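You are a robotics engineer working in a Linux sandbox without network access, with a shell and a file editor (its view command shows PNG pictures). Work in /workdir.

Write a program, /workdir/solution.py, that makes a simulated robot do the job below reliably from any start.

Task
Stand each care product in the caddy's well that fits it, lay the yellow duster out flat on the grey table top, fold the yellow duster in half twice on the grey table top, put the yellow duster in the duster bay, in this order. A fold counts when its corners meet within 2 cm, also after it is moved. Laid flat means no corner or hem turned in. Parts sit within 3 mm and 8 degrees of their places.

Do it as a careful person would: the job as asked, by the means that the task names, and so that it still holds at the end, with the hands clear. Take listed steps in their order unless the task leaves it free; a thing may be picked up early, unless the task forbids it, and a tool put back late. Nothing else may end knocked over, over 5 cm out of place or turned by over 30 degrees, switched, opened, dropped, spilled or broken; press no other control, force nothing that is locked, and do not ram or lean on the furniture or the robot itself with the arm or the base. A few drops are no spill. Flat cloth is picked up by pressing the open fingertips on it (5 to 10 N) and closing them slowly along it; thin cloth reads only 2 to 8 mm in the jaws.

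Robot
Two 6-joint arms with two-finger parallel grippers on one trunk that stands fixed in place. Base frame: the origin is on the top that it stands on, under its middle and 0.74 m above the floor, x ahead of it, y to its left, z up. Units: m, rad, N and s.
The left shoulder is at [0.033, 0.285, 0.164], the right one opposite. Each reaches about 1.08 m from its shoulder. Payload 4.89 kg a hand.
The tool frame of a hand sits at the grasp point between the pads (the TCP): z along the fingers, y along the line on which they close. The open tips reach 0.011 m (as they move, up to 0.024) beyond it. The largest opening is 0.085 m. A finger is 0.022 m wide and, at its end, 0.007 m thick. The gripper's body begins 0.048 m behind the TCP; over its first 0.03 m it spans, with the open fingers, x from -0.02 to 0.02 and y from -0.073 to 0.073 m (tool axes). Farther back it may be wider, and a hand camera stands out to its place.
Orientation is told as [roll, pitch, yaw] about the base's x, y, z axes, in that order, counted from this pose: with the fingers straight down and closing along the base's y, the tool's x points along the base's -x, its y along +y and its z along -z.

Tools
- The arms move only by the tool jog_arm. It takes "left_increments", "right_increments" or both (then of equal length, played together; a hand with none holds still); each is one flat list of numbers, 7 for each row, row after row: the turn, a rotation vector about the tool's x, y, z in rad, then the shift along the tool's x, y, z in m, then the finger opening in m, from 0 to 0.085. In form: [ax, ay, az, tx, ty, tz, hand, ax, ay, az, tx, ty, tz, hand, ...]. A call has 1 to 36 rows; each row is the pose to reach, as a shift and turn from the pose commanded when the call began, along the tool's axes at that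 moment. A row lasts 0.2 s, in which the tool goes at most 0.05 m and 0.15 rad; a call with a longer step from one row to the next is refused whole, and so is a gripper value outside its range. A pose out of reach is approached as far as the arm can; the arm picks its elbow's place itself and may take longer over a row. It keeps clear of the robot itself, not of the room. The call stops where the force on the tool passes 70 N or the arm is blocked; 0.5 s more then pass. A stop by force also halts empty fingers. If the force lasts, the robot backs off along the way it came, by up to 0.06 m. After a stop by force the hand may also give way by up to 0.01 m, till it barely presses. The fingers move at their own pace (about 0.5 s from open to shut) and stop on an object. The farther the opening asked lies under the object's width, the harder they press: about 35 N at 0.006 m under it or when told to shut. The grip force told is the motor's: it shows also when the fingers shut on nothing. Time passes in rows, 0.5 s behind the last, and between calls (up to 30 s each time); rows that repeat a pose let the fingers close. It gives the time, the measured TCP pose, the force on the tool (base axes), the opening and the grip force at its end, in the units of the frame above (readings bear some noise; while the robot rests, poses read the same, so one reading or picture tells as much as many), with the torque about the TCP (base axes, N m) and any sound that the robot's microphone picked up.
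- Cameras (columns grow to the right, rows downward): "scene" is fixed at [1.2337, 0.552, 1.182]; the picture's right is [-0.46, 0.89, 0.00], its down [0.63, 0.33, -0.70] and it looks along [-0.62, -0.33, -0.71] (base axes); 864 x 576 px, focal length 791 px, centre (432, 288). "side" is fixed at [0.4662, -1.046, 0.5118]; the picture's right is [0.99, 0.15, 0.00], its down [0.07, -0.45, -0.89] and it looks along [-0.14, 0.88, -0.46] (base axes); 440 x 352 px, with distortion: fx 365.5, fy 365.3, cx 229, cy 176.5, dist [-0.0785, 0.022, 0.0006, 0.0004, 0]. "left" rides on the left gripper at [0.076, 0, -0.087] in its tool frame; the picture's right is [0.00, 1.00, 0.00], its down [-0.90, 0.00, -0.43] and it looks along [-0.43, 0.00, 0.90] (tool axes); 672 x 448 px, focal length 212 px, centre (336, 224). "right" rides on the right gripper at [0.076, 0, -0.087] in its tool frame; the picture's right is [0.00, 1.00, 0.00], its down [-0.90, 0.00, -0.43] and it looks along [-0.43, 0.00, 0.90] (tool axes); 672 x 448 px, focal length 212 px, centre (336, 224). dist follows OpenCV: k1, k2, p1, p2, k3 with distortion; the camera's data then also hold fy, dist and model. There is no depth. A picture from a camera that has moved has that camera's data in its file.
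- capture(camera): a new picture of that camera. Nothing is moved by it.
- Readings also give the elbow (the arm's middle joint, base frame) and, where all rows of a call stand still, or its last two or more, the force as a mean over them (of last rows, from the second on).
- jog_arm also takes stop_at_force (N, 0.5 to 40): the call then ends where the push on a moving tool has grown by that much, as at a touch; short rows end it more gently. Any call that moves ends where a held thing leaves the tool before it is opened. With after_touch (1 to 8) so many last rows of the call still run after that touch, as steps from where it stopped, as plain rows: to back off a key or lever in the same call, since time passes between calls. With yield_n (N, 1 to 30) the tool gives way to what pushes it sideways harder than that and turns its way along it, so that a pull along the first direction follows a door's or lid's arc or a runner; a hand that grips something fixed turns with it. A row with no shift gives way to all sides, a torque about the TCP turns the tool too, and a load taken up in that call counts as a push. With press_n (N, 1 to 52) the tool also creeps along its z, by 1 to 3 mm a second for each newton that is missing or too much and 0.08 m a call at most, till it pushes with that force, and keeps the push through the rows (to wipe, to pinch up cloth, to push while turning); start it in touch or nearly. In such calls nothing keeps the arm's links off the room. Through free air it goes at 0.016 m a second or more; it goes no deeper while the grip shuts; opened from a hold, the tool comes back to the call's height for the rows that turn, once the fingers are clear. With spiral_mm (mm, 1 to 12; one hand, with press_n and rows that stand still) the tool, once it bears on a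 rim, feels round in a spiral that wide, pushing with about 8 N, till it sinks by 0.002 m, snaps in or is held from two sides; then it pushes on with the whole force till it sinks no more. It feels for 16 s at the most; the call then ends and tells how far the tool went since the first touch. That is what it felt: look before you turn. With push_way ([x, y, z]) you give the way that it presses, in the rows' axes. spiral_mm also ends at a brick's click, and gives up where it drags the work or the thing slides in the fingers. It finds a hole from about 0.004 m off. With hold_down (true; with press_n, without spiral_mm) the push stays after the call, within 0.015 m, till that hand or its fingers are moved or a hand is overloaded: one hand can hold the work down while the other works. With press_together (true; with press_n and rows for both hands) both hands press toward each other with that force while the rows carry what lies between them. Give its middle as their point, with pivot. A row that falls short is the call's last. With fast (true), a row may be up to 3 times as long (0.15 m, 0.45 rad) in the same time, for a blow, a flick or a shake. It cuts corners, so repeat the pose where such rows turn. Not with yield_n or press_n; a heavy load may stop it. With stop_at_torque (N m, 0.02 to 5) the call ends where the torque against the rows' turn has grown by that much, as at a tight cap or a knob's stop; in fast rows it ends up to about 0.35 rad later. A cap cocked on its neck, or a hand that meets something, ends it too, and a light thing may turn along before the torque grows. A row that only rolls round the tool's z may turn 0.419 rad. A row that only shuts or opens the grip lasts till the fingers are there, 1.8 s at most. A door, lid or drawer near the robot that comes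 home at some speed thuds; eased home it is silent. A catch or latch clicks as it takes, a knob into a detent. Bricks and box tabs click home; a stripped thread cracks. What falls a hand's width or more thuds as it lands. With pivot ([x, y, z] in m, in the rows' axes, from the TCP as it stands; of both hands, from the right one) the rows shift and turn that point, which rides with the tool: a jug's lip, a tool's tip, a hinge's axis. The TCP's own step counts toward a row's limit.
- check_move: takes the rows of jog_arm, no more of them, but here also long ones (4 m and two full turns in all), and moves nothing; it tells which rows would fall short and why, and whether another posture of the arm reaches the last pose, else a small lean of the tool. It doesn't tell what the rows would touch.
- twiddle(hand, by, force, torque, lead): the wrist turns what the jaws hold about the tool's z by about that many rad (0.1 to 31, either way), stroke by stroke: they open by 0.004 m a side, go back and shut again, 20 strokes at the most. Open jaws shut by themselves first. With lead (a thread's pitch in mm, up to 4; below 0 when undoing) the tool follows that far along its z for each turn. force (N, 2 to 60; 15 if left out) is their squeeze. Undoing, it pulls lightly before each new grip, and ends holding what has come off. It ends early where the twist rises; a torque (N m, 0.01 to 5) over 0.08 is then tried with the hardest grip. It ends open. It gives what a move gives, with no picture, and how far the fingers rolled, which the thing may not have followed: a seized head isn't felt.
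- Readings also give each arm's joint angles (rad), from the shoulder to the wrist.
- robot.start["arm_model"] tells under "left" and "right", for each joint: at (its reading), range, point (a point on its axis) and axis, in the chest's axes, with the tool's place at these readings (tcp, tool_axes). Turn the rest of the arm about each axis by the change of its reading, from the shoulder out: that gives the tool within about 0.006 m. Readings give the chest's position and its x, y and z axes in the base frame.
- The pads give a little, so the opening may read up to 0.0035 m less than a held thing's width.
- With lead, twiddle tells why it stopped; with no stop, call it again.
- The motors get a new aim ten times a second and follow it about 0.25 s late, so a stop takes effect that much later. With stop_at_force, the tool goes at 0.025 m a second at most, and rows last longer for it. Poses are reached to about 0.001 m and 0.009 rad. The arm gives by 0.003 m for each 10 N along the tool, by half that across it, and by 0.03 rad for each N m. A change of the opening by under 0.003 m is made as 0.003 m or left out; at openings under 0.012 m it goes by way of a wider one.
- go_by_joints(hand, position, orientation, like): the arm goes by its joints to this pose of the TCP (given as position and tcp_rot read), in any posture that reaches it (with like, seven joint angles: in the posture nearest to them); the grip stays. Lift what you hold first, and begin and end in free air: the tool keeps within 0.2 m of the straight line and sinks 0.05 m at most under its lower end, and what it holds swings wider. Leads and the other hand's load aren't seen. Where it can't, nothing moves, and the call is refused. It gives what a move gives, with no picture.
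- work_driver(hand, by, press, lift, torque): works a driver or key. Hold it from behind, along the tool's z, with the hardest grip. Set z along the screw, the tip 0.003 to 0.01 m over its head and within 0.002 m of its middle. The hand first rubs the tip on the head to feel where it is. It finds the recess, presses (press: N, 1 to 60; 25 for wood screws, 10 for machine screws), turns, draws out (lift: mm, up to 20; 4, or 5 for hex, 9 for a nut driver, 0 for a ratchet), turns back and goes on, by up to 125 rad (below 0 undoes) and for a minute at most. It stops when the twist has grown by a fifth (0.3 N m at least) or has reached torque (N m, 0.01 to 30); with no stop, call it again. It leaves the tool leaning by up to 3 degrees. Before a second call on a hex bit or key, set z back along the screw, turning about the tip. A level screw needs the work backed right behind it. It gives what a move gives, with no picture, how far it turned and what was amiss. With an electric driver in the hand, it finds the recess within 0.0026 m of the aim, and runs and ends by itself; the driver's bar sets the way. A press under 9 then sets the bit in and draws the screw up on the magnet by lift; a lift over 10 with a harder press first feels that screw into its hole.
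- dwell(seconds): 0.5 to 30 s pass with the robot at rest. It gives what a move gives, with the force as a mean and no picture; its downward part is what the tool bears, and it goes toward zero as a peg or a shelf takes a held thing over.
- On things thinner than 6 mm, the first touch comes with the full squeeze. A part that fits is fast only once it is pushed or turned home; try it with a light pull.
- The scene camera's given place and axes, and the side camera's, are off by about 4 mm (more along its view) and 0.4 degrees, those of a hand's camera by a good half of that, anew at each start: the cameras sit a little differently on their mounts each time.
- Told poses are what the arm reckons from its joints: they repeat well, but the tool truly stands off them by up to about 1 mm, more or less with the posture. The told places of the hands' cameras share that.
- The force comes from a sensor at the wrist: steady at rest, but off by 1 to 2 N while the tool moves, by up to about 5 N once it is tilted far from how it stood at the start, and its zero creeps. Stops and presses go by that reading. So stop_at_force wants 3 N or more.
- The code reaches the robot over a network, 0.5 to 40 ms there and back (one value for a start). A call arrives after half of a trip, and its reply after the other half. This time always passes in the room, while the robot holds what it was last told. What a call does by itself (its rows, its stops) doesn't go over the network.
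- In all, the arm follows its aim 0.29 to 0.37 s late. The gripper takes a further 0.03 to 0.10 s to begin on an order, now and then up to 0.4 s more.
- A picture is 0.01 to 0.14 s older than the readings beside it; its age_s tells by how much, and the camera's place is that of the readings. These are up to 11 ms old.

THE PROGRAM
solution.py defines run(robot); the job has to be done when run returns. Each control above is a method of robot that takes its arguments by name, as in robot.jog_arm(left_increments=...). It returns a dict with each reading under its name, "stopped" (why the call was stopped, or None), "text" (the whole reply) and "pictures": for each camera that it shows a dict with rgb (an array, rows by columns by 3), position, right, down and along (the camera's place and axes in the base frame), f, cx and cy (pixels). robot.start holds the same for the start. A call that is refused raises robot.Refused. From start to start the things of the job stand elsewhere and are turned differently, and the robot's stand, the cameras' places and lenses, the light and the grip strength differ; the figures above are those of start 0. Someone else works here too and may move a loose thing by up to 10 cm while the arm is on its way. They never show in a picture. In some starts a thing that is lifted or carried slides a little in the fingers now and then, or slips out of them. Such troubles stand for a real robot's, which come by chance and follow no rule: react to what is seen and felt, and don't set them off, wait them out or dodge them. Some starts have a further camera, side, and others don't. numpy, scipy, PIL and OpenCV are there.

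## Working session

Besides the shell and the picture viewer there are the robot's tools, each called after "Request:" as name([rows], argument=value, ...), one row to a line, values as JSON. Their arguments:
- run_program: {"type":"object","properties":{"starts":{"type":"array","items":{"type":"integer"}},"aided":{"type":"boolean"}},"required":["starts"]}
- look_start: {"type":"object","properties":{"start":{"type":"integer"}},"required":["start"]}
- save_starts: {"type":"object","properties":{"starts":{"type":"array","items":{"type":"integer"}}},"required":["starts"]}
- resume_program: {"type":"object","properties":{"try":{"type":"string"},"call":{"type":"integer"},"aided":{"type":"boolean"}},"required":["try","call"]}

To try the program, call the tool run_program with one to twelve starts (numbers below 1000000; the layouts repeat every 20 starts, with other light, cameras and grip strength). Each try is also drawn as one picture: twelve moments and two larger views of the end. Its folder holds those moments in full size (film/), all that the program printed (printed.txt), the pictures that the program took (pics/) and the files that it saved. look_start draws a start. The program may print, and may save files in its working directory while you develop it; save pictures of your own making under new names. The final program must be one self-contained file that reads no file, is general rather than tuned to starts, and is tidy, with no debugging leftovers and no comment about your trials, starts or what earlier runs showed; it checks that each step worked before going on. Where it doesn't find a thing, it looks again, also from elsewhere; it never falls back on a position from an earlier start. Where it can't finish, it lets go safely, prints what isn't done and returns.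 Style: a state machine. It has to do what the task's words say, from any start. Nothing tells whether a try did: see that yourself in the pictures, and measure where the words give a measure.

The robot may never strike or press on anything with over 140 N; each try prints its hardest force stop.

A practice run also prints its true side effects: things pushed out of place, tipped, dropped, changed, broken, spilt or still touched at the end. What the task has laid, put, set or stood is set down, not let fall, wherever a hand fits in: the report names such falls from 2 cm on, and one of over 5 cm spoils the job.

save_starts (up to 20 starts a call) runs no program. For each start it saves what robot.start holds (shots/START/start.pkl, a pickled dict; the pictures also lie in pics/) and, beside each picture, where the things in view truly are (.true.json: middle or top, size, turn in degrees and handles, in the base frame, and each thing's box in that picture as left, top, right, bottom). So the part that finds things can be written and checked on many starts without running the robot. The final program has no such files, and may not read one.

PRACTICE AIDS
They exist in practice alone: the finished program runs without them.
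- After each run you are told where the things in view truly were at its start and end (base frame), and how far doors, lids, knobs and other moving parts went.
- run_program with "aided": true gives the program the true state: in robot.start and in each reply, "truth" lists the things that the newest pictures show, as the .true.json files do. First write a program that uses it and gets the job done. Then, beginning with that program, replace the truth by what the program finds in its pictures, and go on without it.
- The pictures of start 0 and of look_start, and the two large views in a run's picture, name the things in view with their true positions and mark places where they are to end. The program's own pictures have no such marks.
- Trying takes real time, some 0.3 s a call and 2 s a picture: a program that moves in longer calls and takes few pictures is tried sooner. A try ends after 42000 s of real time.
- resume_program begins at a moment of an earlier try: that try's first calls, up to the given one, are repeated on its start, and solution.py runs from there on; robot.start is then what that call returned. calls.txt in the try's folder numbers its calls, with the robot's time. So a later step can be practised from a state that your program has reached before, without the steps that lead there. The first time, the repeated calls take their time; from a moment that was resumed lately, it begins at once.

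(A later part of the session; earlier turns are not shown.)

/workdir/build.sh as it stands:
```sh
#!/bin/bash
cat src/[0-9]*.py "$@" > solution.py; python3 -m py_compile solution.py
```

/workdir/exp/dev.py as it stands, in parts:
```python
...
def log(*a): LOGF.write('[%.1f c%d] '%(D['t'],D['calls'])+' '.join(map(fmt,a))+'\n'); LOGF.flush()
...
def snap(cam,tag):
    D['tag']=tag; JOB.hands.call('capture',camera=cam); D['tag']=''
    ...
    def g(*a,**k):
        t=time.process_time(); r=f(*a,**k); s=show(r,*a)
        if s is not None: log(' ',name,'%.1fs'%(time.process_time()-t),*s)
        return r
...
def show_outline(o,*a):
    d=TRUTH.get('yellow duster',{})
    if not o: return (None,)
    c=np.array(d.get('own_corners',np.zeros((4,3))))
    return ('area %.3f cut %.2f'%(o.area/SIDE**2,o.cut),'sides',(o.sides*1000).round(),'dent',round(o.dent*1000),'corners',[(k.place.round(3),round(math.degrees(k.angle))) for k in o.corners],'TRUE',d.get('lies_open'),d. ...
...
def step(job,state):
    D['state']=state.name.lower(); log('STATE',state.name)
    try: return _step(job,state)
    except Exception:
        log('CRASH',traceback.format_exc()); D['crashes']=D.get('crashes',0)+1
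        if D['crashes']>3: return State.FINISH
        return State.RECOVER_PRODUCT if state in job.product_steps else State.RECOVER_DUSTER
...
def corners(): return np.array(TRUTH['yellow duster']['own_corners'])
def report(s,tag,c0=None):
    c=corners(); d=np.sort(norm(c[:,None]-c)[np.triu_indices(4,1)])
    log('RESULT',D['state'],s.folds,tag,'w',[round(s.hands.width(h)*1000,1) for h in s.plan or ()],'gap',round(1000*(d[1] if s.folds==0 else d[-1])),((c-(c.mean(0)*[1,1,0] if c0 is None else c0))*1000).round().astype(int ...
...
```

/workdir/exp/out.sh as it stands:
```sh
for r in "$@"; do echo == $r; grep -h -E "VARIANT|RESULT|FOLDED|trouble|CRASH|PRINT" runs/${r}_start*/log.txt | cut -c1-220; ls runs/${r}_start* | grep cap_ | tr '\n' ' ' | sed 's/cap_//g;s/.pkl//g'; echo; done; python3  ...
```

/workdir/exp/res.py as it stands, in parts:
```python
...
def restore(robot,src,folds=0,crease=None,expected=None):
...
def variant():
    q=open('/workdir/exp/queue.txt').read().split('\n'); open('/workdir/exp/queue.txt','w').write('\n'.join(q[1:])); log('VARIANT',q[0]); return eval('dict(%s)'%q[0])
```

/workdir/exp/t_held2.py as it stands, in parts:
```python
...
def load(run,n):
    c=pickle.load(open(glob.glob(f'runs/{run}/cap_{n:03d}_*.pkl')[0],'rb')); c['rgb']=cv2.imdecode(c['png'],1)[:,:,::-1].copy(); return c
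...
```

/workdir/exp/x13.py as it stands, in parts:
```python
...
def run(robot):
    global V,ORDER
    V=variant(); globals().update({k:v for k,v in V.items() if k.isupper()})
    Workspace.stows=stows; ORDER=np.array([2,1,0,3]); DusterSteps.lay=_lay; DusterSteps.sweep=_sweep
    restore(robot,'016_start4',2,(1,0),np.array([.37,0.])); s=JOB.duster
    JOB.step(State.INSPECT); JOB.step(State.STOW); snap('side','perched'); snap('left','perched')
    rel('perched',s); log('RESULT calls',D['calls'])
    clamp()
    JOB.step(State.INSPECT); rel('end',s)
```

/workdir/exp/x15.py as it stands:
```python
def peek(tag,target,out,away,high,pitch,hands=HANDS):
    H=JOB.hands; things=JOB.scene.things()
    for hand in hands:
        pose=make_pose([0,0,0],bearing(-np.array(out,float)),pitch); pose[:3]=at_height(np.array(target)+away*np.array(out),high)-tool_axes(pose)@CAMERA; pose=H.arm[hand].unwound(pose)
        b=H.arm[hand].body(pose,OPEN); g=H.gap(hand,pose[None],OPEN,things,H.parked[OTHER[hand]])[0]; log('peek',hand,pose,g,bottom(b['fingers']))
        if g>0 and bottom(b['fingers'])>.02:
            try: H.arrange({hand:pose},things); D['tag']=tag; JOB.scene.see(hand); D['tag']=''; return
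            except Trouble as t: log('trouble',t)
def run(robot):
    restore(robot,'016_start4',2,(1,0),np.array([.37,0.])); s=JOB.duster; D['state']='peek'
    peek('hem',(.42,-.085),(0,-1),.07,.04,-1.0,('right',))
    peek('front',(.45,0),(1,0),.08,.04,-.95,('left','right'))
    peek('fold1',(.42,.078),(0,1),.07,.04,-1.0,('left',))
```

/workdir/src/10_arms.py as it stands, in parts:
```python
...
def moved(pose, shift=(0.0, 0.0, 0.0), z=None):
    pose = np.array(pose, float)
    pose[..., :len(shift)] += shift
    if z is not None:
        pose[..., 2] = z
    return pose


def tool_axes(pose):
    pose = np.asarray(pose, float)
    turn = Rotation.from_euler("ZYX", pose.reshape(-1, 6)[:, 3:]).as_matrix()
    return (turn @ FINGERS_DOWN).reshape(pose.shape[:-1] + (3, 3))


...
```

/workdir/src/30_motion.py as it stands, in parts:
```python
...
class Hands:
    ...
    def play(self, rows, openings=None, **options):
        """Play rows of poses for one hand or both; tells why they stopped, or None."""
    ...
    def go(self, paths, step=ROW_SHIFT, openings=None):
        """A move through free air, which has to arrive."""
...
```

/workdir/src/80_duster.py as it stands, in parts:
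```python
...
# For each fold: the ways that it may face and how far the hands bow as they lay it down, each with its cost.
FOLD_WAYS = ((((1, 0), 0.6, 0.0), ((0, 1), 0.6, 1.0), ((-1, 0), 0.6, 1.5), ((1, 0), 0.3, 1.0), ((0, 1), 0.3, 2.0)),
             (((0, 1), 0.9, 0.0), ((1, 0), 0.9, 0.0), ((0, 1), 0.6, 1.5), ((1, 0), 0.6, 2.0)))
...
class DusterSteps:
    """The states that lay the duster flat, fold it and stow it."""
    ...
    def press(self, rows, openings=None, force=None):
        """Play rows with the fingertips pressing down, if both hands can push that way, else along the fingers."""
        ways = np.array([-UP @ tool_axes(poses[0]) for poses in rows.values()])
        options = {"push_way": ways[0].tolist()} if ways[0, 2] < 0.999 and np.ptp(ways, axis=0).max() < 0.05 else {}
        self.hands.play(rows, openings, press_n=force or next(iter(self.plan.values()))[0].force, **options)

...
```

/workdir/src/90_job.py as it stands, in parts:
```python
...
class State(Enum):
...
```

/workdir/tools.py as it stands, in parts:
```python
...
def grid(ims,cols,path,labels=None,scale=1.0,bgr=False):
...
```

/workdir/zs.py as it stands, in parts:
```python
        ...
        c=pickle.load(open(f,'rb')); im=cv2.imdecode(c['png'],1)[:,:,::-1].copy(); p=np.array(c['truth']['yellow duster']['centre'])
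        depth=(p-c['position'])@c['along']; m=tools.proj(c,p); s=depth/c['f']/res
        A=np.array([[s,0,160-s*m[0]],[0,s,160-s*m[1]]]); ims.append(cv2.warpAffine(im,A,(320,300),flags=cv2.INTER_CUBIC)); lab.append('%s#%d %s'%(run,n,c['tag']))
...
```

View /workdir/v/g.png

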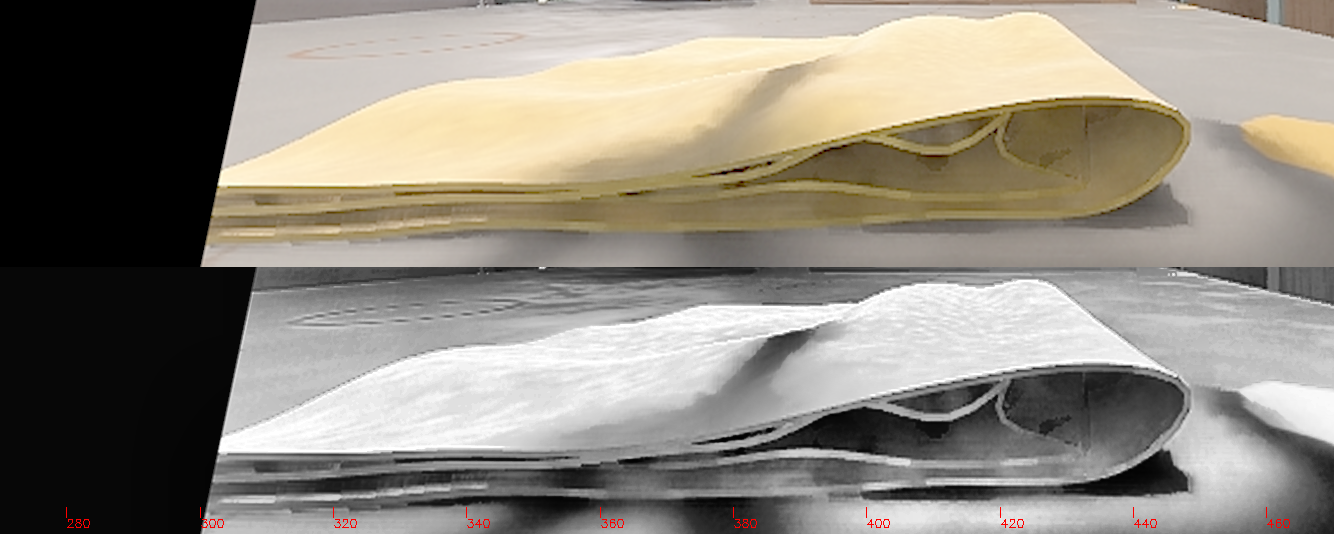

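```bash
cd /workdir && cat > exp/x16.py <<'E'
exec(open('/workdir/exp/x15.py').read().split('def run')[0])
def both(tag):
    for h in JOB.duster.plan: snap(h,tag)
def sweep(s):
    H=s.hands; c0=corners()
    if D['state']=='fold':
        for o,to,force in V['seeds']:
            rows,ops={},{}
            for h,(p,poses) in s.plan.items():
                r,op=replace(p,opening=o).sweep(poses[1,3]); keep=op>=to-1e-6; rows[h],ops[h]=np.vstack([r[keep],r[keep][-1:]]),np.append(op[keep],op[keep][-1])
            H.go({h:[rows[h][0]+np.append(-.025*tool_axes(rows[h][0])[:,2],[0,0,0])] for h in rows},openings={h:o for h in rows}); H.go({h:rows[h][0] for h in rows})
            s.press(rows,ops,force); both('seed'); report(s,'seeded',c0)
            H.play({h:[moved(H.aim[h],(0,0,z)) for z in (.006,.012,.014)] for h in rows},{h:[to,to+.004,V['last']] for h in rows}); both('seedup'); report(s,'up',c0)
        s.plan={h:(replace(p,opening=V['last']),poses) for h,(p,poses) in s.plan.items()}
        H.go({h:moved(p.sweep(poses[1,3])[0][0],(0,0,.008)) for h,(p,poses) in s.plan.items()},openings={h:V['last'] for h in s.plan})
    _sweep(s); both('pinched'); report(s,'pinched',c0)
def run(robot):
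    global V
    V=variant(); globals().update({k:v for k,v in V.items() if k.isupper()}); DusterSteps.sweep=sweep
    globals()['FOLD_WAYS']=(0,(((1,0),V.get('bow',.9),0),))
    restore(robot,'016_start4',1,(1,0),np.array([.365,0.])); s=JOB.duster
    st=JOB.step(State.INSPECT); st=JOB.step(st); st=JOB.step(st); log('RESULT calls',D['calls']); D['state']='peek'
    c=corners().mean(0); sg=np.sign(c[1]-TRUTH['yellow duster']['centre'][1])
    peek('hem',(c[0]+.11,c[1]),(0,sg),.09,.04,-1.0,('right',) if sg<0 else ('left',))
E
cat > xs.py <<'E'
"""xs.py RUN... : cross-section at the hem side from the peek pictures"""
import pickle,glob,cv2,numpy as np,sys
out=[]
for r in sys.argv[1:]:
  for f in sorted(glob.glob(f'/workdir/runs/{r}_start*/cap_*peek_hem.pkl')):
    c=pickle.load(open(f,'rb')); im=cv2.imdecode(c['png'],1)[:,:,::-1]; K=np.array(c['truth']['yellow duster']['own_corners']); k=K.mean(0)
    xs=np.arange(k[0]-.015,k[0]+.18,.00015)[:1300]; zs=np.arange(.035,-.005,-.00015)
    P=np.stack(np.broadcast_arrays(xs[None],k[1],zs[:,None]),-1); d=P-c['position']; z=d@c['along']; u=c['cx']+c['f']*(d@c['right'])/z; v=c['cy']+c['f']*(d@c['down'])/z
    w=cv2.remap(im,u.astype('f4'),v.astype('f4'),cv2.INTER_CUBIC); w=(255*(w/255.)**.45).astype('u1'); g=cv2.createCLAHE(5,(6,2)).apply(w[...,0]); g=np.repeat(g[...,None],3,-1).copy()
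    cv2.putText(g,r,(5,20),0,.6,(255,0,0)); out.append(g)
cv2.imwrite('v/g.png',np.vstack(out)[:,:,::-1])
E
cat > exp/queue.txt <<'E'
seeds=[(.036,.012,14)],last=.06
E
./build.sh exp/dev.py exp/res.py exp/x16.py
```

```text
(no output)
```

Request:
resume_program(try="018_start4", call=251, aided=true)

```text
start 4: the program ran to its end; ended at 482 s after 28 calls; force stops 0; side effects: none; picture: runs/059_start4/film.png
truly, at the start (base frame, m): oak oil bottle middle [0.12, -0.176, 0.053], turned -69.0 degrees; touch-up paint pot middle [0.313, -0.306, 0.03], turned 118.0 degrees; wax brush middle [0.2, -0.114, 0.053], turned 82.0 degrees; scratch pen middle [0.252, -0.201, 0.038], turned 115.0 degrees; beeswax tin middle [0.453, -0.138, 0.022], turned -169.0 degrees; glue bottle middle [0.37, -0.071, 0.044], turned 171.0 degrees; wax filler stick middle [0.487, -0.249, 0.03], turned 126.0 degrees; yellow duster middle [0.343, 0.08, 0.019], its own corners [[0.348, -0.016, 0.001], [0.301, 0.112, 0.004], [0.386, 0.199, 0.001], [0.392, 0.011, 0.001]], 28% lying open; grey table top top [0.25, 0.1, 0.0], turned 90.0 degrees; duster bay top [0.442, 0.43, 0.006], turned 90.0 degrees; oak caddy middle [0.385, 0.43, 0.017], turned 90.0 degrees
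truly, at the end (base frame, m): oak oil bottle middle [0.251, 0.35, 0.059], turned -68.0 degrees; touch-up paint pot middle [0.254, 0.507, 0.036], turned 88.0 degrees; wax brush middle [0.243, 0.404, 0.059], turned 172.0 degrees; scratch pen middle [0.243, 0.449, 0.044], turned 85.0 degrees; beeswax tin middle [0.301, 0.43, 0.028], turned -168.0 degrees; glue bottle middle [0.311, 0.356, 0.05], turned 169.0 degrees; wax filler stick middle [0.312, 0.504, 0.036], turned 90.0 degrees; yellow duster middle [0.354, -0.014, 0.004], its own corners [[0.288, -0.106, 0.003], [0.288, -0.101, 0.001], [0.303, -0.106, 0.001], [0.289, -0.103, 0.005]], 26% lying open; grey table top top [0.25, 0.1, 0.0], turned 90.0 degrees; duster bay top [0.442, 0.43, 0.006], turned 90.0 degrees; oak caddy middle [0.385, 0.43, 0.017], turned 90.0 degrees
```

```bash
cd /workdir && bash exp/out.sh 059; python3 - <<'E'
import pickle,glob,cv2,tools
ims=[];lab=[]
for f in sorted(glob.glob('/workdir/runs/059_start4/cap_*')):
    c=pickle.load(open(f,'rb'))
    if c['tag'] in ('fold_seed','fold_seedup','fold_pinched','fold_laid'):
        im=cv2.imdecode(c['png'],1)[:,:,::-1]; ims.append(cv2.resize(im[150:330,226:446],None,fx=1.6,fy=1.6,interpolation=cv2.INTER_CUBIC)); lab.append(c['cam']+c['tag'])
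tools.grid(ims,4,'v/h.png',lab,1)
E
python3 xs.py 058 059
```

```text
== 059
[0.0 c0] VARIANT seeds=[(.036,.012,14)],last=.06
[443.4 c2] FOLDED? 1 True gap 4 [[0.25, 165.5, -1.25], [0.25, -162.5, -1.25], [0.25, -165.5, 0.75], [-0.75, 162.5, 1.75]]
[455.9 c9] RESULT fold 1 seeded w [13.6, 11.2] gap 285 [[-10, -28, 0], [-2, 15, 0], [-5, 21, -1], [-9, -28, 0]]
[457.2 c12] RESULT fold 1 up w [60.4, 60.4] gap 298 [[-9, -25, 0], [-5, 5, 0], [-8, 10, -1], [-8, -26, 0]]
[463.2 c17] RESULT fold 1 pinched w [4.8, 8.8] gap 258 [[2, -35, 0], [-8, 35, 0], [-11, 42, -1], [4, -34, -1]]
[467.0 c19] RESULT fold 1 hanging w [4.4, 3.2] gap 30 [[-12, 2, 29], [13, -2, 30], [15, -4, 38], [-14, 4, 32]]
[470.2 c22] RESULT fold 1 laid w [4.4, 3.2] gap 15 [[-4, -2, 3], [-4, 3, 1], [11, -2, 1], [-4, 0, 5]]
[477.3 c26] FOLDED? 2 True gap 16 [[-4.0, -2.0, 0.5], [-4.0, 3.0, -1.5], [11.0, -2.0, -1.5], [-3.0, 1.0, 2.5]]
[477.3 c26] RESULT calls 26
001_inspect 002_fold 003_fold_seed 004_fold_seed 005_fold_seedup 006_fold_seedup 007_fold_pinched 008_fold_pinched 009_fold_hanging 010_fold_laid 011_fold_laid 012_inspect 013_peek_hem 
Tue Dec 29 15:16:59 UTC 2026
```

View /workdir/v/h.png

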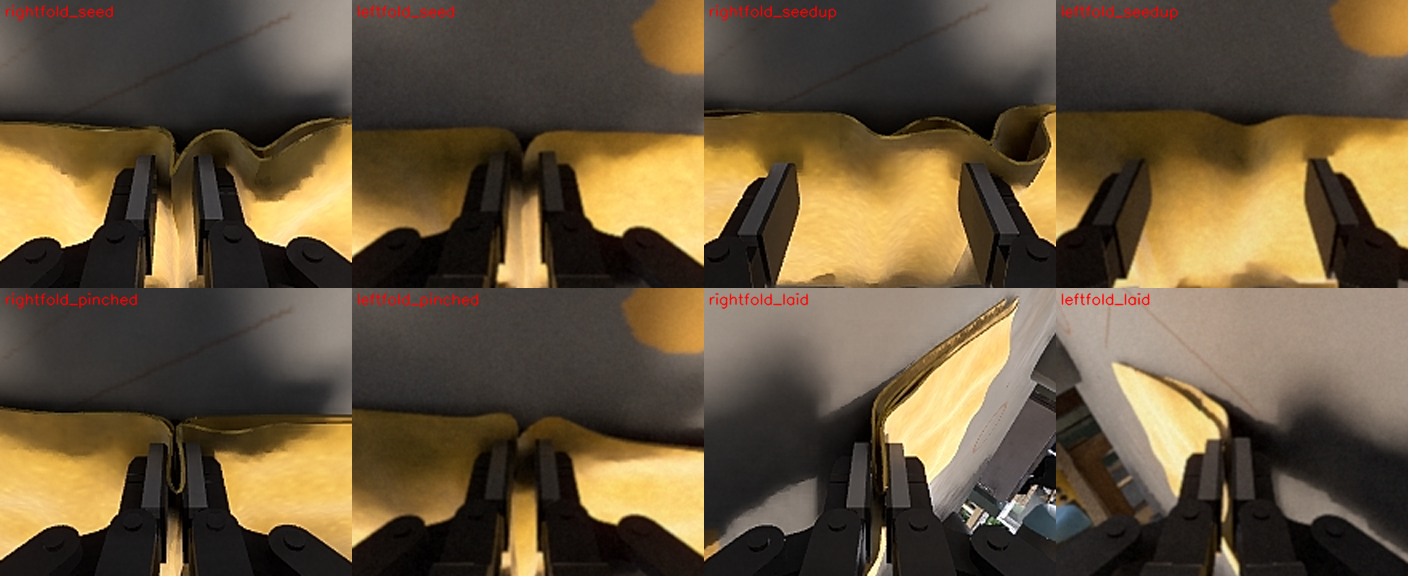

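View /workdir/v/g.png

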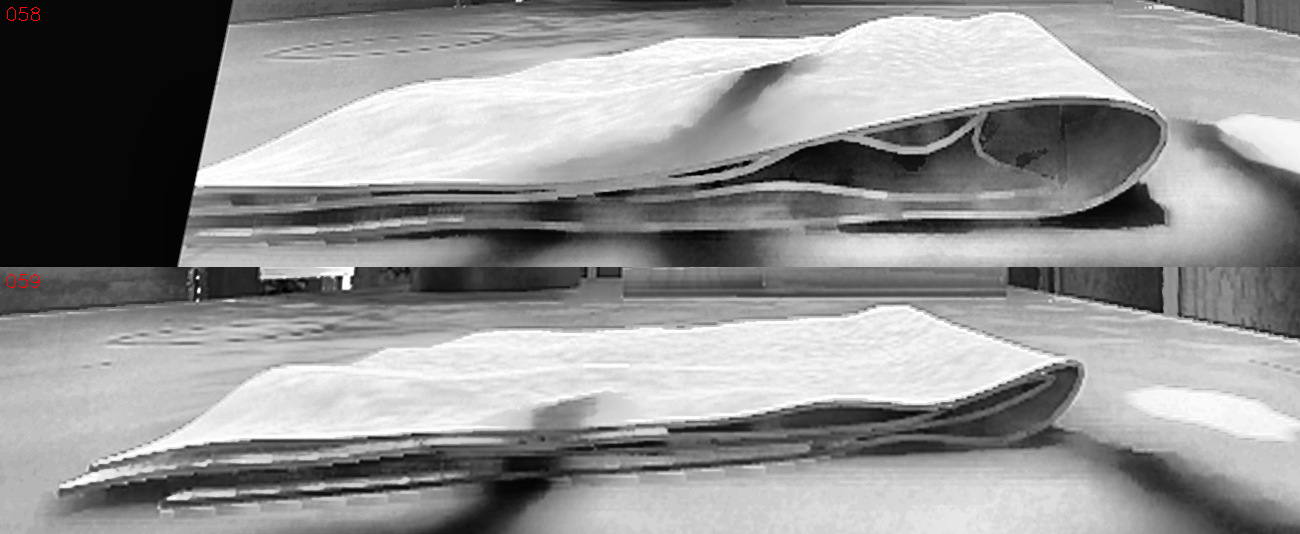

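```bash
cd /workdir; tail -12 runs/059_start4/calls.txt; grep -E "best_plan|find " runs/059_start4/log.txt | cut -c1-400; grep -E "jog" runs/059_start4/log.txt | sed -n 12,22p | cut -c1-260
```

```text
268 463.3 s capture
269 467.0 s jog_arm
270 467.0 s capture
271 470.2 s jog_arm
272 470.2 s capture
273 470.3 s capture
274 472.2 s jog_arm
275 473.5 s jog_arm
276 477.3 s jog_arm
277 477.5 s capture
278 481.5 s jog_arm
279 481.8 s capture
[443.4 c2]   find 0.5s area 0.536 cut 0.00 sides [332.0, 164.0, 331.0, 163.0] dent 3 corners [[[0.287, -0.168], 90], [[0.45, -0.165], 90], [[0.447, 0.168], 87], [[0.284, 0.165], 90]] TRUE 0.5 0.007 [[0.284, 0.166, 0.001], [0.284, -0.162, 0.001], [0.284, -0.165, 0.003], [0.283, 0.163, 0.004]] pairs [4.0, 4.0, 325.0, 328.0, 328.0, 331.0]
[443.4 c2]   best_plan 0.2s [[right, [0.3077, -0.001], [-0.0102, 0.9999], 0.3, [0.3005, -0.0011, 0.0266, 0.0102, -0.3, 0.0], [0.4351, -0.0632, 0.0311, 1.5708, -0.3, 0.9]], [left, [0.4251, 0.0001], [-0.0102, 0.9999], -0.3, [0.4323, 0.0002, 0.0266, -3.1314, -0.3, -0.0], [0.4351, 0.0632, 0.0311, -1.5708, -0.3, -0.9]]]
[477.3 c26]   find 0.6s area 0.277 cut 0.00 sides [166.0, 170.0, 163.0, 170.0] dent 4 corners [[[0.289, -0.109], 91], [[0.456, -0.081], 88], [[0.425, 0.082], 96], [[0.26, 0.055], 89]] TRUE 0.26 0.016 [[0.288, -0.106, 0.003], [0.288, -0.101, 0.001], [0.303, -0.106, 0.001], [0.289, -0.103, 0.005]] pairs [4.0, 5.0, 5.0, 15.0, 15.0, 16.0]
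[472.2 c23]   jog 4   l [0.433, 0.0643, 0.0288, -1.567, -0.3, -0.902] w 0.0201 F [-1.3, 2.1, 1.2] r [0.4337, -0.0641, 0.0283, 1.576, -0.3, 0.901] w 0.0201 F [-0.1, -1.4, 3.4]
[473.5 c24]   jog 3   l [0.4964, 0.0788, 0.0765, -1.567, -0.3, -0.901] w 0.0201 F [-1.1, 2.3, -0.3] r [0.4965, -0.0787, 0.0761, 1.576, -0.302, 0.899] w 0.0201 F [0.2, -1.4, 1.2]
[477.3 c25]   jog 15   l [0.4965, 0.5004, 0.3983, 0.002, -0.004, -0.004] w 0.0852 F [0.3, -0.5, -0.2] r [0.4121, -0.0008, 0.2269, 0.0, -0.004, 0.0] w 0.0852 F [0.9, -0.9, 0.5]
[481.5 c27]   jog 14   l [0.4965, 0.5002, 0.3982, 0.002, -0.002, -0.002] w 0.0852 F [0.4, -0.7, -0.4] r [0.4005, -0.0805, 0.0546, 1.578, -1.002, -0.009] w 0.0852 F [-0.3, -2.0, 1.7]
```

```bash
cd /workdir; ls; ls src exp; wc -l src/*; cat build.sh
```

```text
__pycache__
build.sh
caps.py
close.py
corners.py
exp
lint.py
log.txt
looks.py
old
pics
runs
seq.py
shots
show.py
solution.py
src
start0
tools.py
v
vt.py
xs.py
zc.py
zf.py
zg.py
zq.py
zs.py
exp:
TRUST_TRUTH
base0.py
c1.py
c2.py
cdev.py
dev.py
e1.py
e2.py
e3.py
ed.py
f1.py
f2.py
foldlog.py
m1.py
m2.py
mk_states.py
mock.py
mounts.pkl
out.sh
queue.txt
res.py
states_008.pkl
story.py
stow2.py
t_cadgeo.py
t_cal.py
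t_cloth.py
t_col.py
t_edge.py
t_elbow.py
t_f2.py
t_find.py
t_fitpairs.py
t_flat.py
t_gap.py
t_held.py
t_held2.py
t_held3.py
t_heldlog.py
t_hue.py
t_lean.py
t_lying.py
t_pairs.py
t_plan.py
t_policy.py
t_prof.py
t_review.py
t_short.py
t_slides.py
t_stow.py
t_two.py
t_ways.py
t_x5.py
v8.py
x1.py
x10.py
x11.py
x12.py
x13.py
x14.py
x15.py
x16.py
x2.py
x3.py
x4.py
x5.py
x6.py
x7.py
x8.py
x9.py
xlib.py

src:
00_head.py
10_arms.py
20_things.py
30_motion.py
40_pictures.py
42_fit.py
43_products.py
44_outline.py
50_plan.py
55_pinch.py
60_scene.py
70_stock.py
80_duster.py
90_job.py
    68 src/00_head.py
   149 src/10_arms.py
   238 src/20_things.py
   191 src/30_motion.py
   102 src/40_pictures.py
   128 src/42_fit.py
   120 src/43_products.py
   149 src/44_outline.py
   121 src/50_plan.py
   227 src/55_pinch.py
   147 src/60_scene.py
   294 src/70_stock.py
   318 src/80_duster.py
    77 src/90_job.py
  2329 total
#!/bin/bash
cat src/[0-9]*.py "$@" > solution.py; python3 -m py_compile solution.py
```

```bash
cd /workdir; cat src/80_duster.py
```

```text
# ---------------------------------------------------------------- the steps for the duster

CLOTH_IN_JAWS, FOUR_LAYERS = 0.0011, 0.003
WIDE_SWEEP, STROKE_FORCE, TOP_LAYER_FORCE = 0.06, 6.0, 5.0
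VIEW_DISTANCES = (0.48, 0.40, 0.32)
# For each fold: the ways that it may face and how far the hands bow as they lay it down, each with its cost.
FOLD_WAYS = ((((1, 0), 0.6, 0.0), ((0, 1), 0.6, 1.0), ((-1, 0), 0.6, 1.5), ((1, 0), 0.3, 1.0), ((0, 1), 0.3, 2.0)),
             (((0, 1), 0.9, 0.0), ((1, 0), 0.9, 0.0), ((0, 1), 0.6, 1.5), ((1, 0), 0.6, 2.0)))


def corner_likeness(corner):
    return min(corner.lengths.min(), 0.06) + 0.2 * min(corner.lengths.max(), 0.12) - 0.15 * abs(corner.angle - math.pi / 2)


def hem_flaws(outline, a, b, heading):
    """How little the line from one corner to another looks like a whole hem with the cloth on its left.

    Corners that trailed behind when the cloth was laid towards `heading` are the likeliest true ones.
    """
    span, aside = norm(b.place - a.place), (outline.points - a.place) @ across(unit(b.place - a.place))
    if not 0.18 < span < 0.40 or aside.max() < -aside.min():
        return np.inf
    ahead = outline.points @ heading
    less, more = sorted((ahead.max() - corner.place @ heading) / max(np.ptp(ahead), 0.01) for corner in (a, b))
    return (max(span - SIDE - 0.01, 0) / 0.005 + max(SIDE - span, 0) / 0.1 - aside.min() / 0.07
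            + 0.85 * sum(abs(corner.angle - math.pi / 2) for corner in (a, b)) - 2 * more - 0.65 * less)


class DusterSteps:
    """The states that lay the duster flat, fold it and stow it."""

    def __init__(self, hands, scene):
        self.hands, self.scene, self.map = hands, scene, TableMap()
        self.outline = self.expected = self.plan = None
        self.heading, self.crease = np.zeros(2), None
        self.folds, self.doubted, self.stowed = 0, False, False
        self.moves = []

    @property
    def space(self):
        return Workspace(self.scene.table, self.scene.caddy)

    def find(self):
        """Look down on the duster until all of it is in view."""
        scene = self.scene
        places = [self.space.middle if self.expected is None else self.expected]
        places += [np.array(point) for point in ((0.36, -0.2), (0.36, 0.15), (0.40, 0.42), (0.36, -0.45))]
        distance, best = VIEW_DISTANCES[self.folds], None
        for _ in range(6):
            place = places.pop(0)
            picture = scene.look_at(at_height(np.maximum(place, (0.3, -0.45)), 0.0), distance)
            outline, distance = self.map.outline(picture, scene.caddy), VIEW_DISTANCES[0]
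            if outline and outline.cut < 0.01 and norm(outline.middle - place) < 0.1:
                return outline
            if outline and best is None:
                places.insert(0, outline.middle)
            elif outline or not places:
                return outline or best
            best = outline or best
        return best

    def inspect(self):
        """See how the duster lies, and choose what to do with it next."""
        self.hands.choose_parking(self.scene.things())
        outline = self.outline = self.find()
        if outline is None:
            raise Trouble("the duster was not found")
        self.expected = outline.middle
        if self.folds and (self.doubted or not self.folded_well(outline)):
            print("The fold is not true, so the duster is opened again.")
            self.folds, self.doubted, self.moves = 0, False, []
            return State.HANG
        if self.folds == 2:
            self.stowed = self.in_bay(outline)
            return State.FINISH if self.stowed else State.STOW
        if self.folds == 1 or self.lies_flat(outline):
            return State.FOLD
        return self.next_to_unfold(outline)

    def lies_flat(self, outline):
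        return (self.moves[-1:] == [State.SMOOTH] and outline.sides.min() > SIDE - 0.001 and outline.dent < 0.01
                and outline.area > 1.015 * SIDE ** 2 and self.scene.caddy.footprint(outline.points).min() > 0.005)

    def folded_well(self, outline):
        """Whether the outline is that of a half or a quarter whose corners meet."""
        wanted = SIDE / 2 * np.array([1, 1, 2, 2] if self.folds == 1 else [1, 1, 1, 1])
        off = np.sort(outline.sides) - wanted
        return -0.025 < off.min() and off.max() < 0.018 and outline.dent < 0.016

    def in_bay(self, outline):
        caddy = self.scene.caddy
        local = (at_height(outline.points, 0.0) - caddy.origin) @ caddy.axes
        return bool((np.abs(local[:, :2] - BAY_MIDDLE) < np.add(BAY_HALF, 0.003)).all())

    def next_to_unfold(self, outline):
        """Hang the duster by a corner, open it by both ends, then spread and smooth it until that leads no further."""
        share = outline.area / SIDE ** 2
        since = list(itertools.takewhile(lambda state: state is not State.HANG, reversed(self.moves)))
        if self.moves and not since and np.ptp(outline.points @ self.heading) > 0.3:
            return State.OPEN_OUT
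        if share > 0.86 and self.heading.any() and State.SPREAD in since[:2]:
            return State.SMOOTH
        patience = 0 if share < 0.3 else 2 if share < 0.6 else 4 if share < 0.85 else 8
        flaws = min((flaws for flaws, _, _ in self.hems()), default=np.inf)
        fit = flaws < (2.0 if self.heading.any() and since else 0.5)
        return State.SPREAD if fit and since.count(State.SPREAD) < patience else State.HANG

    def hems(self):
        """The pairs of corners that may be the ends of a hem, as (flaws, first, second), the likeliest first."""
        pairs = [(hem_flaws(self.outline, a, b, self.heading), a, b)
                 for a, b in itertools.permutations(self.outline.corners, 2)]
        return sorted((pair for pair in pairs if np.isfinite(pair[0])), key=lambda pair: pair[0])

    def hang(self):
        """Lift the duster by one corner and lay it out lengthwise, which brings out the opposite corner."""
        corners = sorted(self.outline.corners, key=lambda corner: -corner_likeness(corner))
        pinches = [Pinch.of_hem(corner.place, corner.inward, WIDE_SWEEP) for corner in corners]
        pinches += [Pinch.of_hem(point, self.outline.inward(point), WIDE_SWEEP) for point in self.outline.points[::60]]
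        if self.outline.area < 0.3 * SIDE ** 2:
            pinches = [replace(pinch, force=TOP_LAYER_FORCE) for pinch in pinches]
        tries = self.moves.count(State.HANG)
        skipped = int(tries > 2 and tries % 2 == 1)
        return self.unfold(State.HANG, [(cost + 3 * rank, ways) for rank, pinch in enumerate(pinches[skipped:])
                                        for cost, ways in self.space.hangs(pinch)])

    def open_out(self):
        """Lift the drawn-out duster by both its ends and lay it out sideways, which brings out a third corner."""
        outline = self.outline
        first = outline.points[np.argmax(outline.points @ self.heading)]
        second = outline.points[np.argmax(norm(outline.points - first))]
        axis, options = unit(second - first), []
        for twists in itertools.product((0.0, -0.45, 0.45), (0.0, -0.45, 0.45)):
            pinches = [Pinch.of_hem(point, turned(unit(outline.inward(point) + way * axis), twist), WIDE_SWEEP)
                       for point, way, twist in zip((first, second), (1, -1), twists)]
            ways = self.space.spreads(pinches, (across(axis), -across(axis)), math.sqrt(2) * SIDE, slack=True)
            options += [(cost + 4 * np.abs(twists).sum(), led) for cost, led in ways]
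        return self.unfold(State.OPEN_OUT, options)

    def corner_pinch(self, corner, along, body):
        """Pinch square to the hem beside a corner, or straight into the corner if there is no cloth for that."""
        line = corner.place + INSET * along + np.arange(-0.01, 0.04, 0.001)[:, None] * body
        pinch = Pinch.of_hem(line[np.argmax(self.outline.distance(line) < 0)], body)
        if corner.angle < 1.2 or self.outline.distance(np.linspace(line[-1], pinch.place, 3)).max() > -0.008:
            return Pinch.of_hem(corner.place, self.outline.inward(corner.place))
        return pinch

    def spread(self):
        """Lift the duster by both ends of a hem and lay it out."""
        options, rumpled = [], self.outline.area < 0.9 * SIDE ** 2
        for flaws, a, b in self.hems()[:4]:
            along = unit(b.place - a.place)
            body = across(along)
            pinches = [self.corner_pinch(a, along, body), self.corner_pinch(b, -along, body)]
            slack = rumpled or norm(b.place - a.place) < SIDE - 0.01
            ways = self.space.spreads(pinches, [body], SIDE + 0.06 * rumpled, slack)
            options += [(cost + 3 * flaws, led) for cost, led in ways]
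        return self.unfold(State.SPREAD, options)

    def unfold(self, move, options):
        self.moves.append(move)
        self.carry(options)
        pinch, _ = next(iter(self.plan.values()))
        self.heading = unit(pinch.way[-1, :2] - pinch.way[-2, :2])
        self.expected = self.release_hem() - 0.11 * self.heading
        return State.INSPECT

    def smooth(self):
        """Press on both ends of a hem and draw it outward: first the hem that was held, then the opposite one."""
        outline, wanted = self.outline, self.heading * (-1 if self.moves[-1] is State.SMOOTH else 1)
        self.moves.append(State.SMOOTH)
        ends, body = outline.side_towards(wanted)
        inner = ends + 0.01 * np.outer((1, -1), unit(ends[1] - ends[0]))
        lines = inner[:, None] + np.arange(-0.02, 0.1, 0.001)[:, None] * body
        points = np.array([line[np.argmax(outline.distance(line) < -0.003)] + 0.001 * body for line in lines])
        lacking = SIDE + 0.007 - np.ptp(outline.frame @ body) + ((points - ends) @ body).max()
        apart = np.clip(outline.distance(ends) * 1.5, 0.008, 0.03)
        self.approach(list(self.space.smoothings(points, -body, np.clip(1.5 * lacking + 0.02, 0.03, 0.07), apart)))
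        self.hands.go({hand: moved(poses[1], 0.003 * UP) for hand, (_, poses) in self.plan.items()})
        shares = np.clip(np.arange(-2, 7) / 6, 0, 1)[:, None]
        self.press({hand: self.hands.aim[hand] + shares * (poses[3] - poses[2])
                    for hand, (_, poses) in self.plan.items()})
        self.expected = self.withdraw() + SIDE / 2 * body
        return State.INSPECT

    def fold(self):
        """Lift the duster by its middle line, so that the corners hang together, and lay it down double."""
        frame, options = self.outline.frame, []
        middles = (frame + np.roll(frame, -1, 0)) / 2
        for side, (heading, bow, extra) in itertools.product(range(2), FOLD_WAYS[self.folds]):
            if self.outline.sides[side] > 0.75 * SIDE:
                ways = self.space.folds(middles[side::2], np.array(heading, float), bow)
                options += [(cost + extra, pinches) for cost, pinches in ways]
        self.carry(options)
        self.doubted = self.folds == 1 and min(map(self.hands.width, self.plan)) < FOUR_LAYERS
        self.crease = next(iter(self.plan.values()))[0].outward
        self.expected = self.release_fold() - 0.05 * self.crease
        self.folds += 1
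        return State.INSPECT

    def stow(self):
        """Draw the duster into the bay by the middle of its second fold."""
        ends, inward = self.outline.side_towards(self.crease)
        self.carry(list(self.space.stows(ends.mean(0), inward)))
        self.crease = self.scene.caddy.axes[:2, 1]
        self.expected = self.release_fold() - 0.03 * self.crease
        return State.INSPECT

    def approach(self, options):
        """Bring the hands over the duster for the best of these options, and see that it still lies there."""
        hands, things = self.hands, self.scene.things()
        plan = best_plan(hands, options, things)
        if not plan:
            raise Trouble("the duster cannot be reached")
        hands.arrange({hand: poses[0] for hand, (_, poses) in plan.items()}, things,
                      {hand: pinch.opening for hand, (pinch, _) in plan.items()})
        hand, (pinch, _) = next(iter(plan.items()))
        if self.changed(self.scene.see(hand), pinch.place) > 0.2:
            raise Trouble("the duster has been moved")
        self.plan = plan

    def carry(self, options):
        """Pinch up the duster and take it along the way of the best of these options."""
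        self.approach(options)
        hands, plan = self.hands, self.plan
        self.sweep()
        if not all(map(self.holds, plan)):
            raise Trouble("the duster was not pinched")
        hands.go({hand: poses[3:LIFTED] for hand, (_, poses) in plan.items()}, 0.04)
        if not all(map(self.holds, plan)):
            raise Trouble("the duster has slipped")
        self.lay(self.draw_taut())

    def draw_taut(self):
        """Part the hands as far as planned or until the cloth is taut; gives what each lacks of the plan."""
        hands, plan = self.hands, self.plan
        lacking = {hand: np.zeros(3) for hand in plan}
        if len(plan) == 2:
            now, then = (plan["left"][1][index, :3] - plan["right"][1][index, :3] for index in (LIFTED - 1, LIFTED))
            half = np.array([1, -1])[:, None] * (then - now) / 2
            goals = {hand: moved(hands.aim[hand], shift) for hand, shift in zip(HANDS, half)}
            if norm(then - now) > 0.002 and hands.move(goals, 0.003, stop_at_force=4):
                lacking = {hand: (goals[hand] - hands.aim[hand])[:3] + 0.003 * unit(shift)
                           for hand, shift in zip(HANDS, half)}
        return lacking

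    def lay(self, lacking):
        self.hands.go({hand: moved(poses[LIFTED:], -lacking[hand]) for hand, (_, poses) in self.plan.items()}, 0.028)
        if not all(map(self.holds, self.plan)):
            raise Trouble("the duster has slipped")

    def changed(self, picture, place):
        """The share of the table around a place where the cloth no longer lies as its outline says."""
        points = place + spread_out(*2 * [np.arange(-0.09, 0.091, 0.01)])[:, :2]
        yellow, seen = self.map.yellow(picture, self.scene.caddy, points)
        outside = self.outline.distance(points)
        clear = seen & (np.abs(outside) > 0.008)
        return (yellow != (outside < 0))[clear].sum() / max(clear.sum(), 1)

    def holds(self, hand):
        return self.hands.width(hand) > CLOTH_IN_JAWS

    def press(self, rows, openings=None, force=None):
        """Play rows with the fingertips pressing down, if both hands can push that way, else along the fingers."""
        ways = np.array([-UP @ tool_axes(poses[0]) for poses in rows.values()])
        options = {"push_way": ways[0].tolist()} if ways[0, 2] < 0.999 and np.ptp(ways, axis=0).max() < 0.05 else {}
        self.hands.play(rows, openings, press_n=force or next(iter(self.plan.values()))[0].force, **options)

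    def sweep(self):
        """Press the open fingertips on the cloth and close them slowly along it."""
        rows, openings = {}, {}
        for hand, (pinch, poses) in self.plan.items():
            rows[hand], openings[hand] = pinch.sweep(poses[1, 3])
        self.hands.go({hand: rows[hand][0] for hand in rows})
        self.press(rows, openings)

    def release_hem(self):
        """Tuck the held hem's flap forward, and stroke the gathered cloth out flat as the fingers open."""
        hands, outward = self.hands, {hand: pinch.outward for hand, (pinch, _) in self.plan.items()}
        hands.go({hand: moved(hands.aim[hand], (*-0.016 * outward[hand], -0.013)) for hand in outward}, 0.01)
        shares, common = np.array([0, 0, 0.25, 0.5, 0.75, 1]), np.mean(list(outward.values()), 0)
        self.press({hand: [moved(hands.aim[hand], share * (0.016 * way + 0.006 * common)) for share in shares]
                    for hand, way in outward.items()}, force=STROKE_FORCE)
        rows, openings = {}, {}
        for hand, way in outward.items():
            openings[hand] = np.clip(np.arange(-1, 11) / 8, 0, 1) * (self.plan[hand][0].opening + 0.002)
            rows[hand] = [moved(hands.aim[hand], (*opening / 2 * way, tip_length(opening) - TIP))
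                          for opening in openings[hand]]
        self.press(rows, openings, STROKE_FORCE)
        return self.withdraw()

    def release_fold(self):
        hands = self.hands
        openings = (0.01, 0.015, 0.02, 0.02)
        hands.play({hand: [hands.aim[hand]] * len(openings) for hand in self.plan}, dict.fromkeys(self.plan, openings))
        return self.withdraw()

    def withdraw(self):
        """Draw the open hands back along their fingers; gives the point between them."""
        hands, aims = self.hands, {hand: self.hands.aim[hand] for hand in self.plan}
        self.plan = None
        hands.go({hand: moved(aim, -0.08 * tool_axes(aim)[:, 2]) for hand, aim in aims.items()}, 0.03)
        return np.mean(list(aims.values()), 0)[:2]

    def recover(self):
        """After trouble: set down cloth that is still held, let go and rise."""
        hands = self.hands
        if self.plan:
            held = [hand for hand in self.plan if self.holds(hand) and hands.aim[hand][2] > TIP + 0.02]
            if held:
                clear = min(self.scene.caddy.footprint(hands.aim[hand]) for hand in held) > 0.06
                hands.move({hand: moved(hands.aim[hand], z=TIP + 0.01 + (0.0 if clear else WALL_TOP)) for hand in held})
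            hands.grip({hand: pinch.opening for hand, (pinch, _) in self.plan.items()})
            self.heading = np.zeros(2)
        self.plan = None
        hands.rise(0.14)
        return State.INSPECT
```

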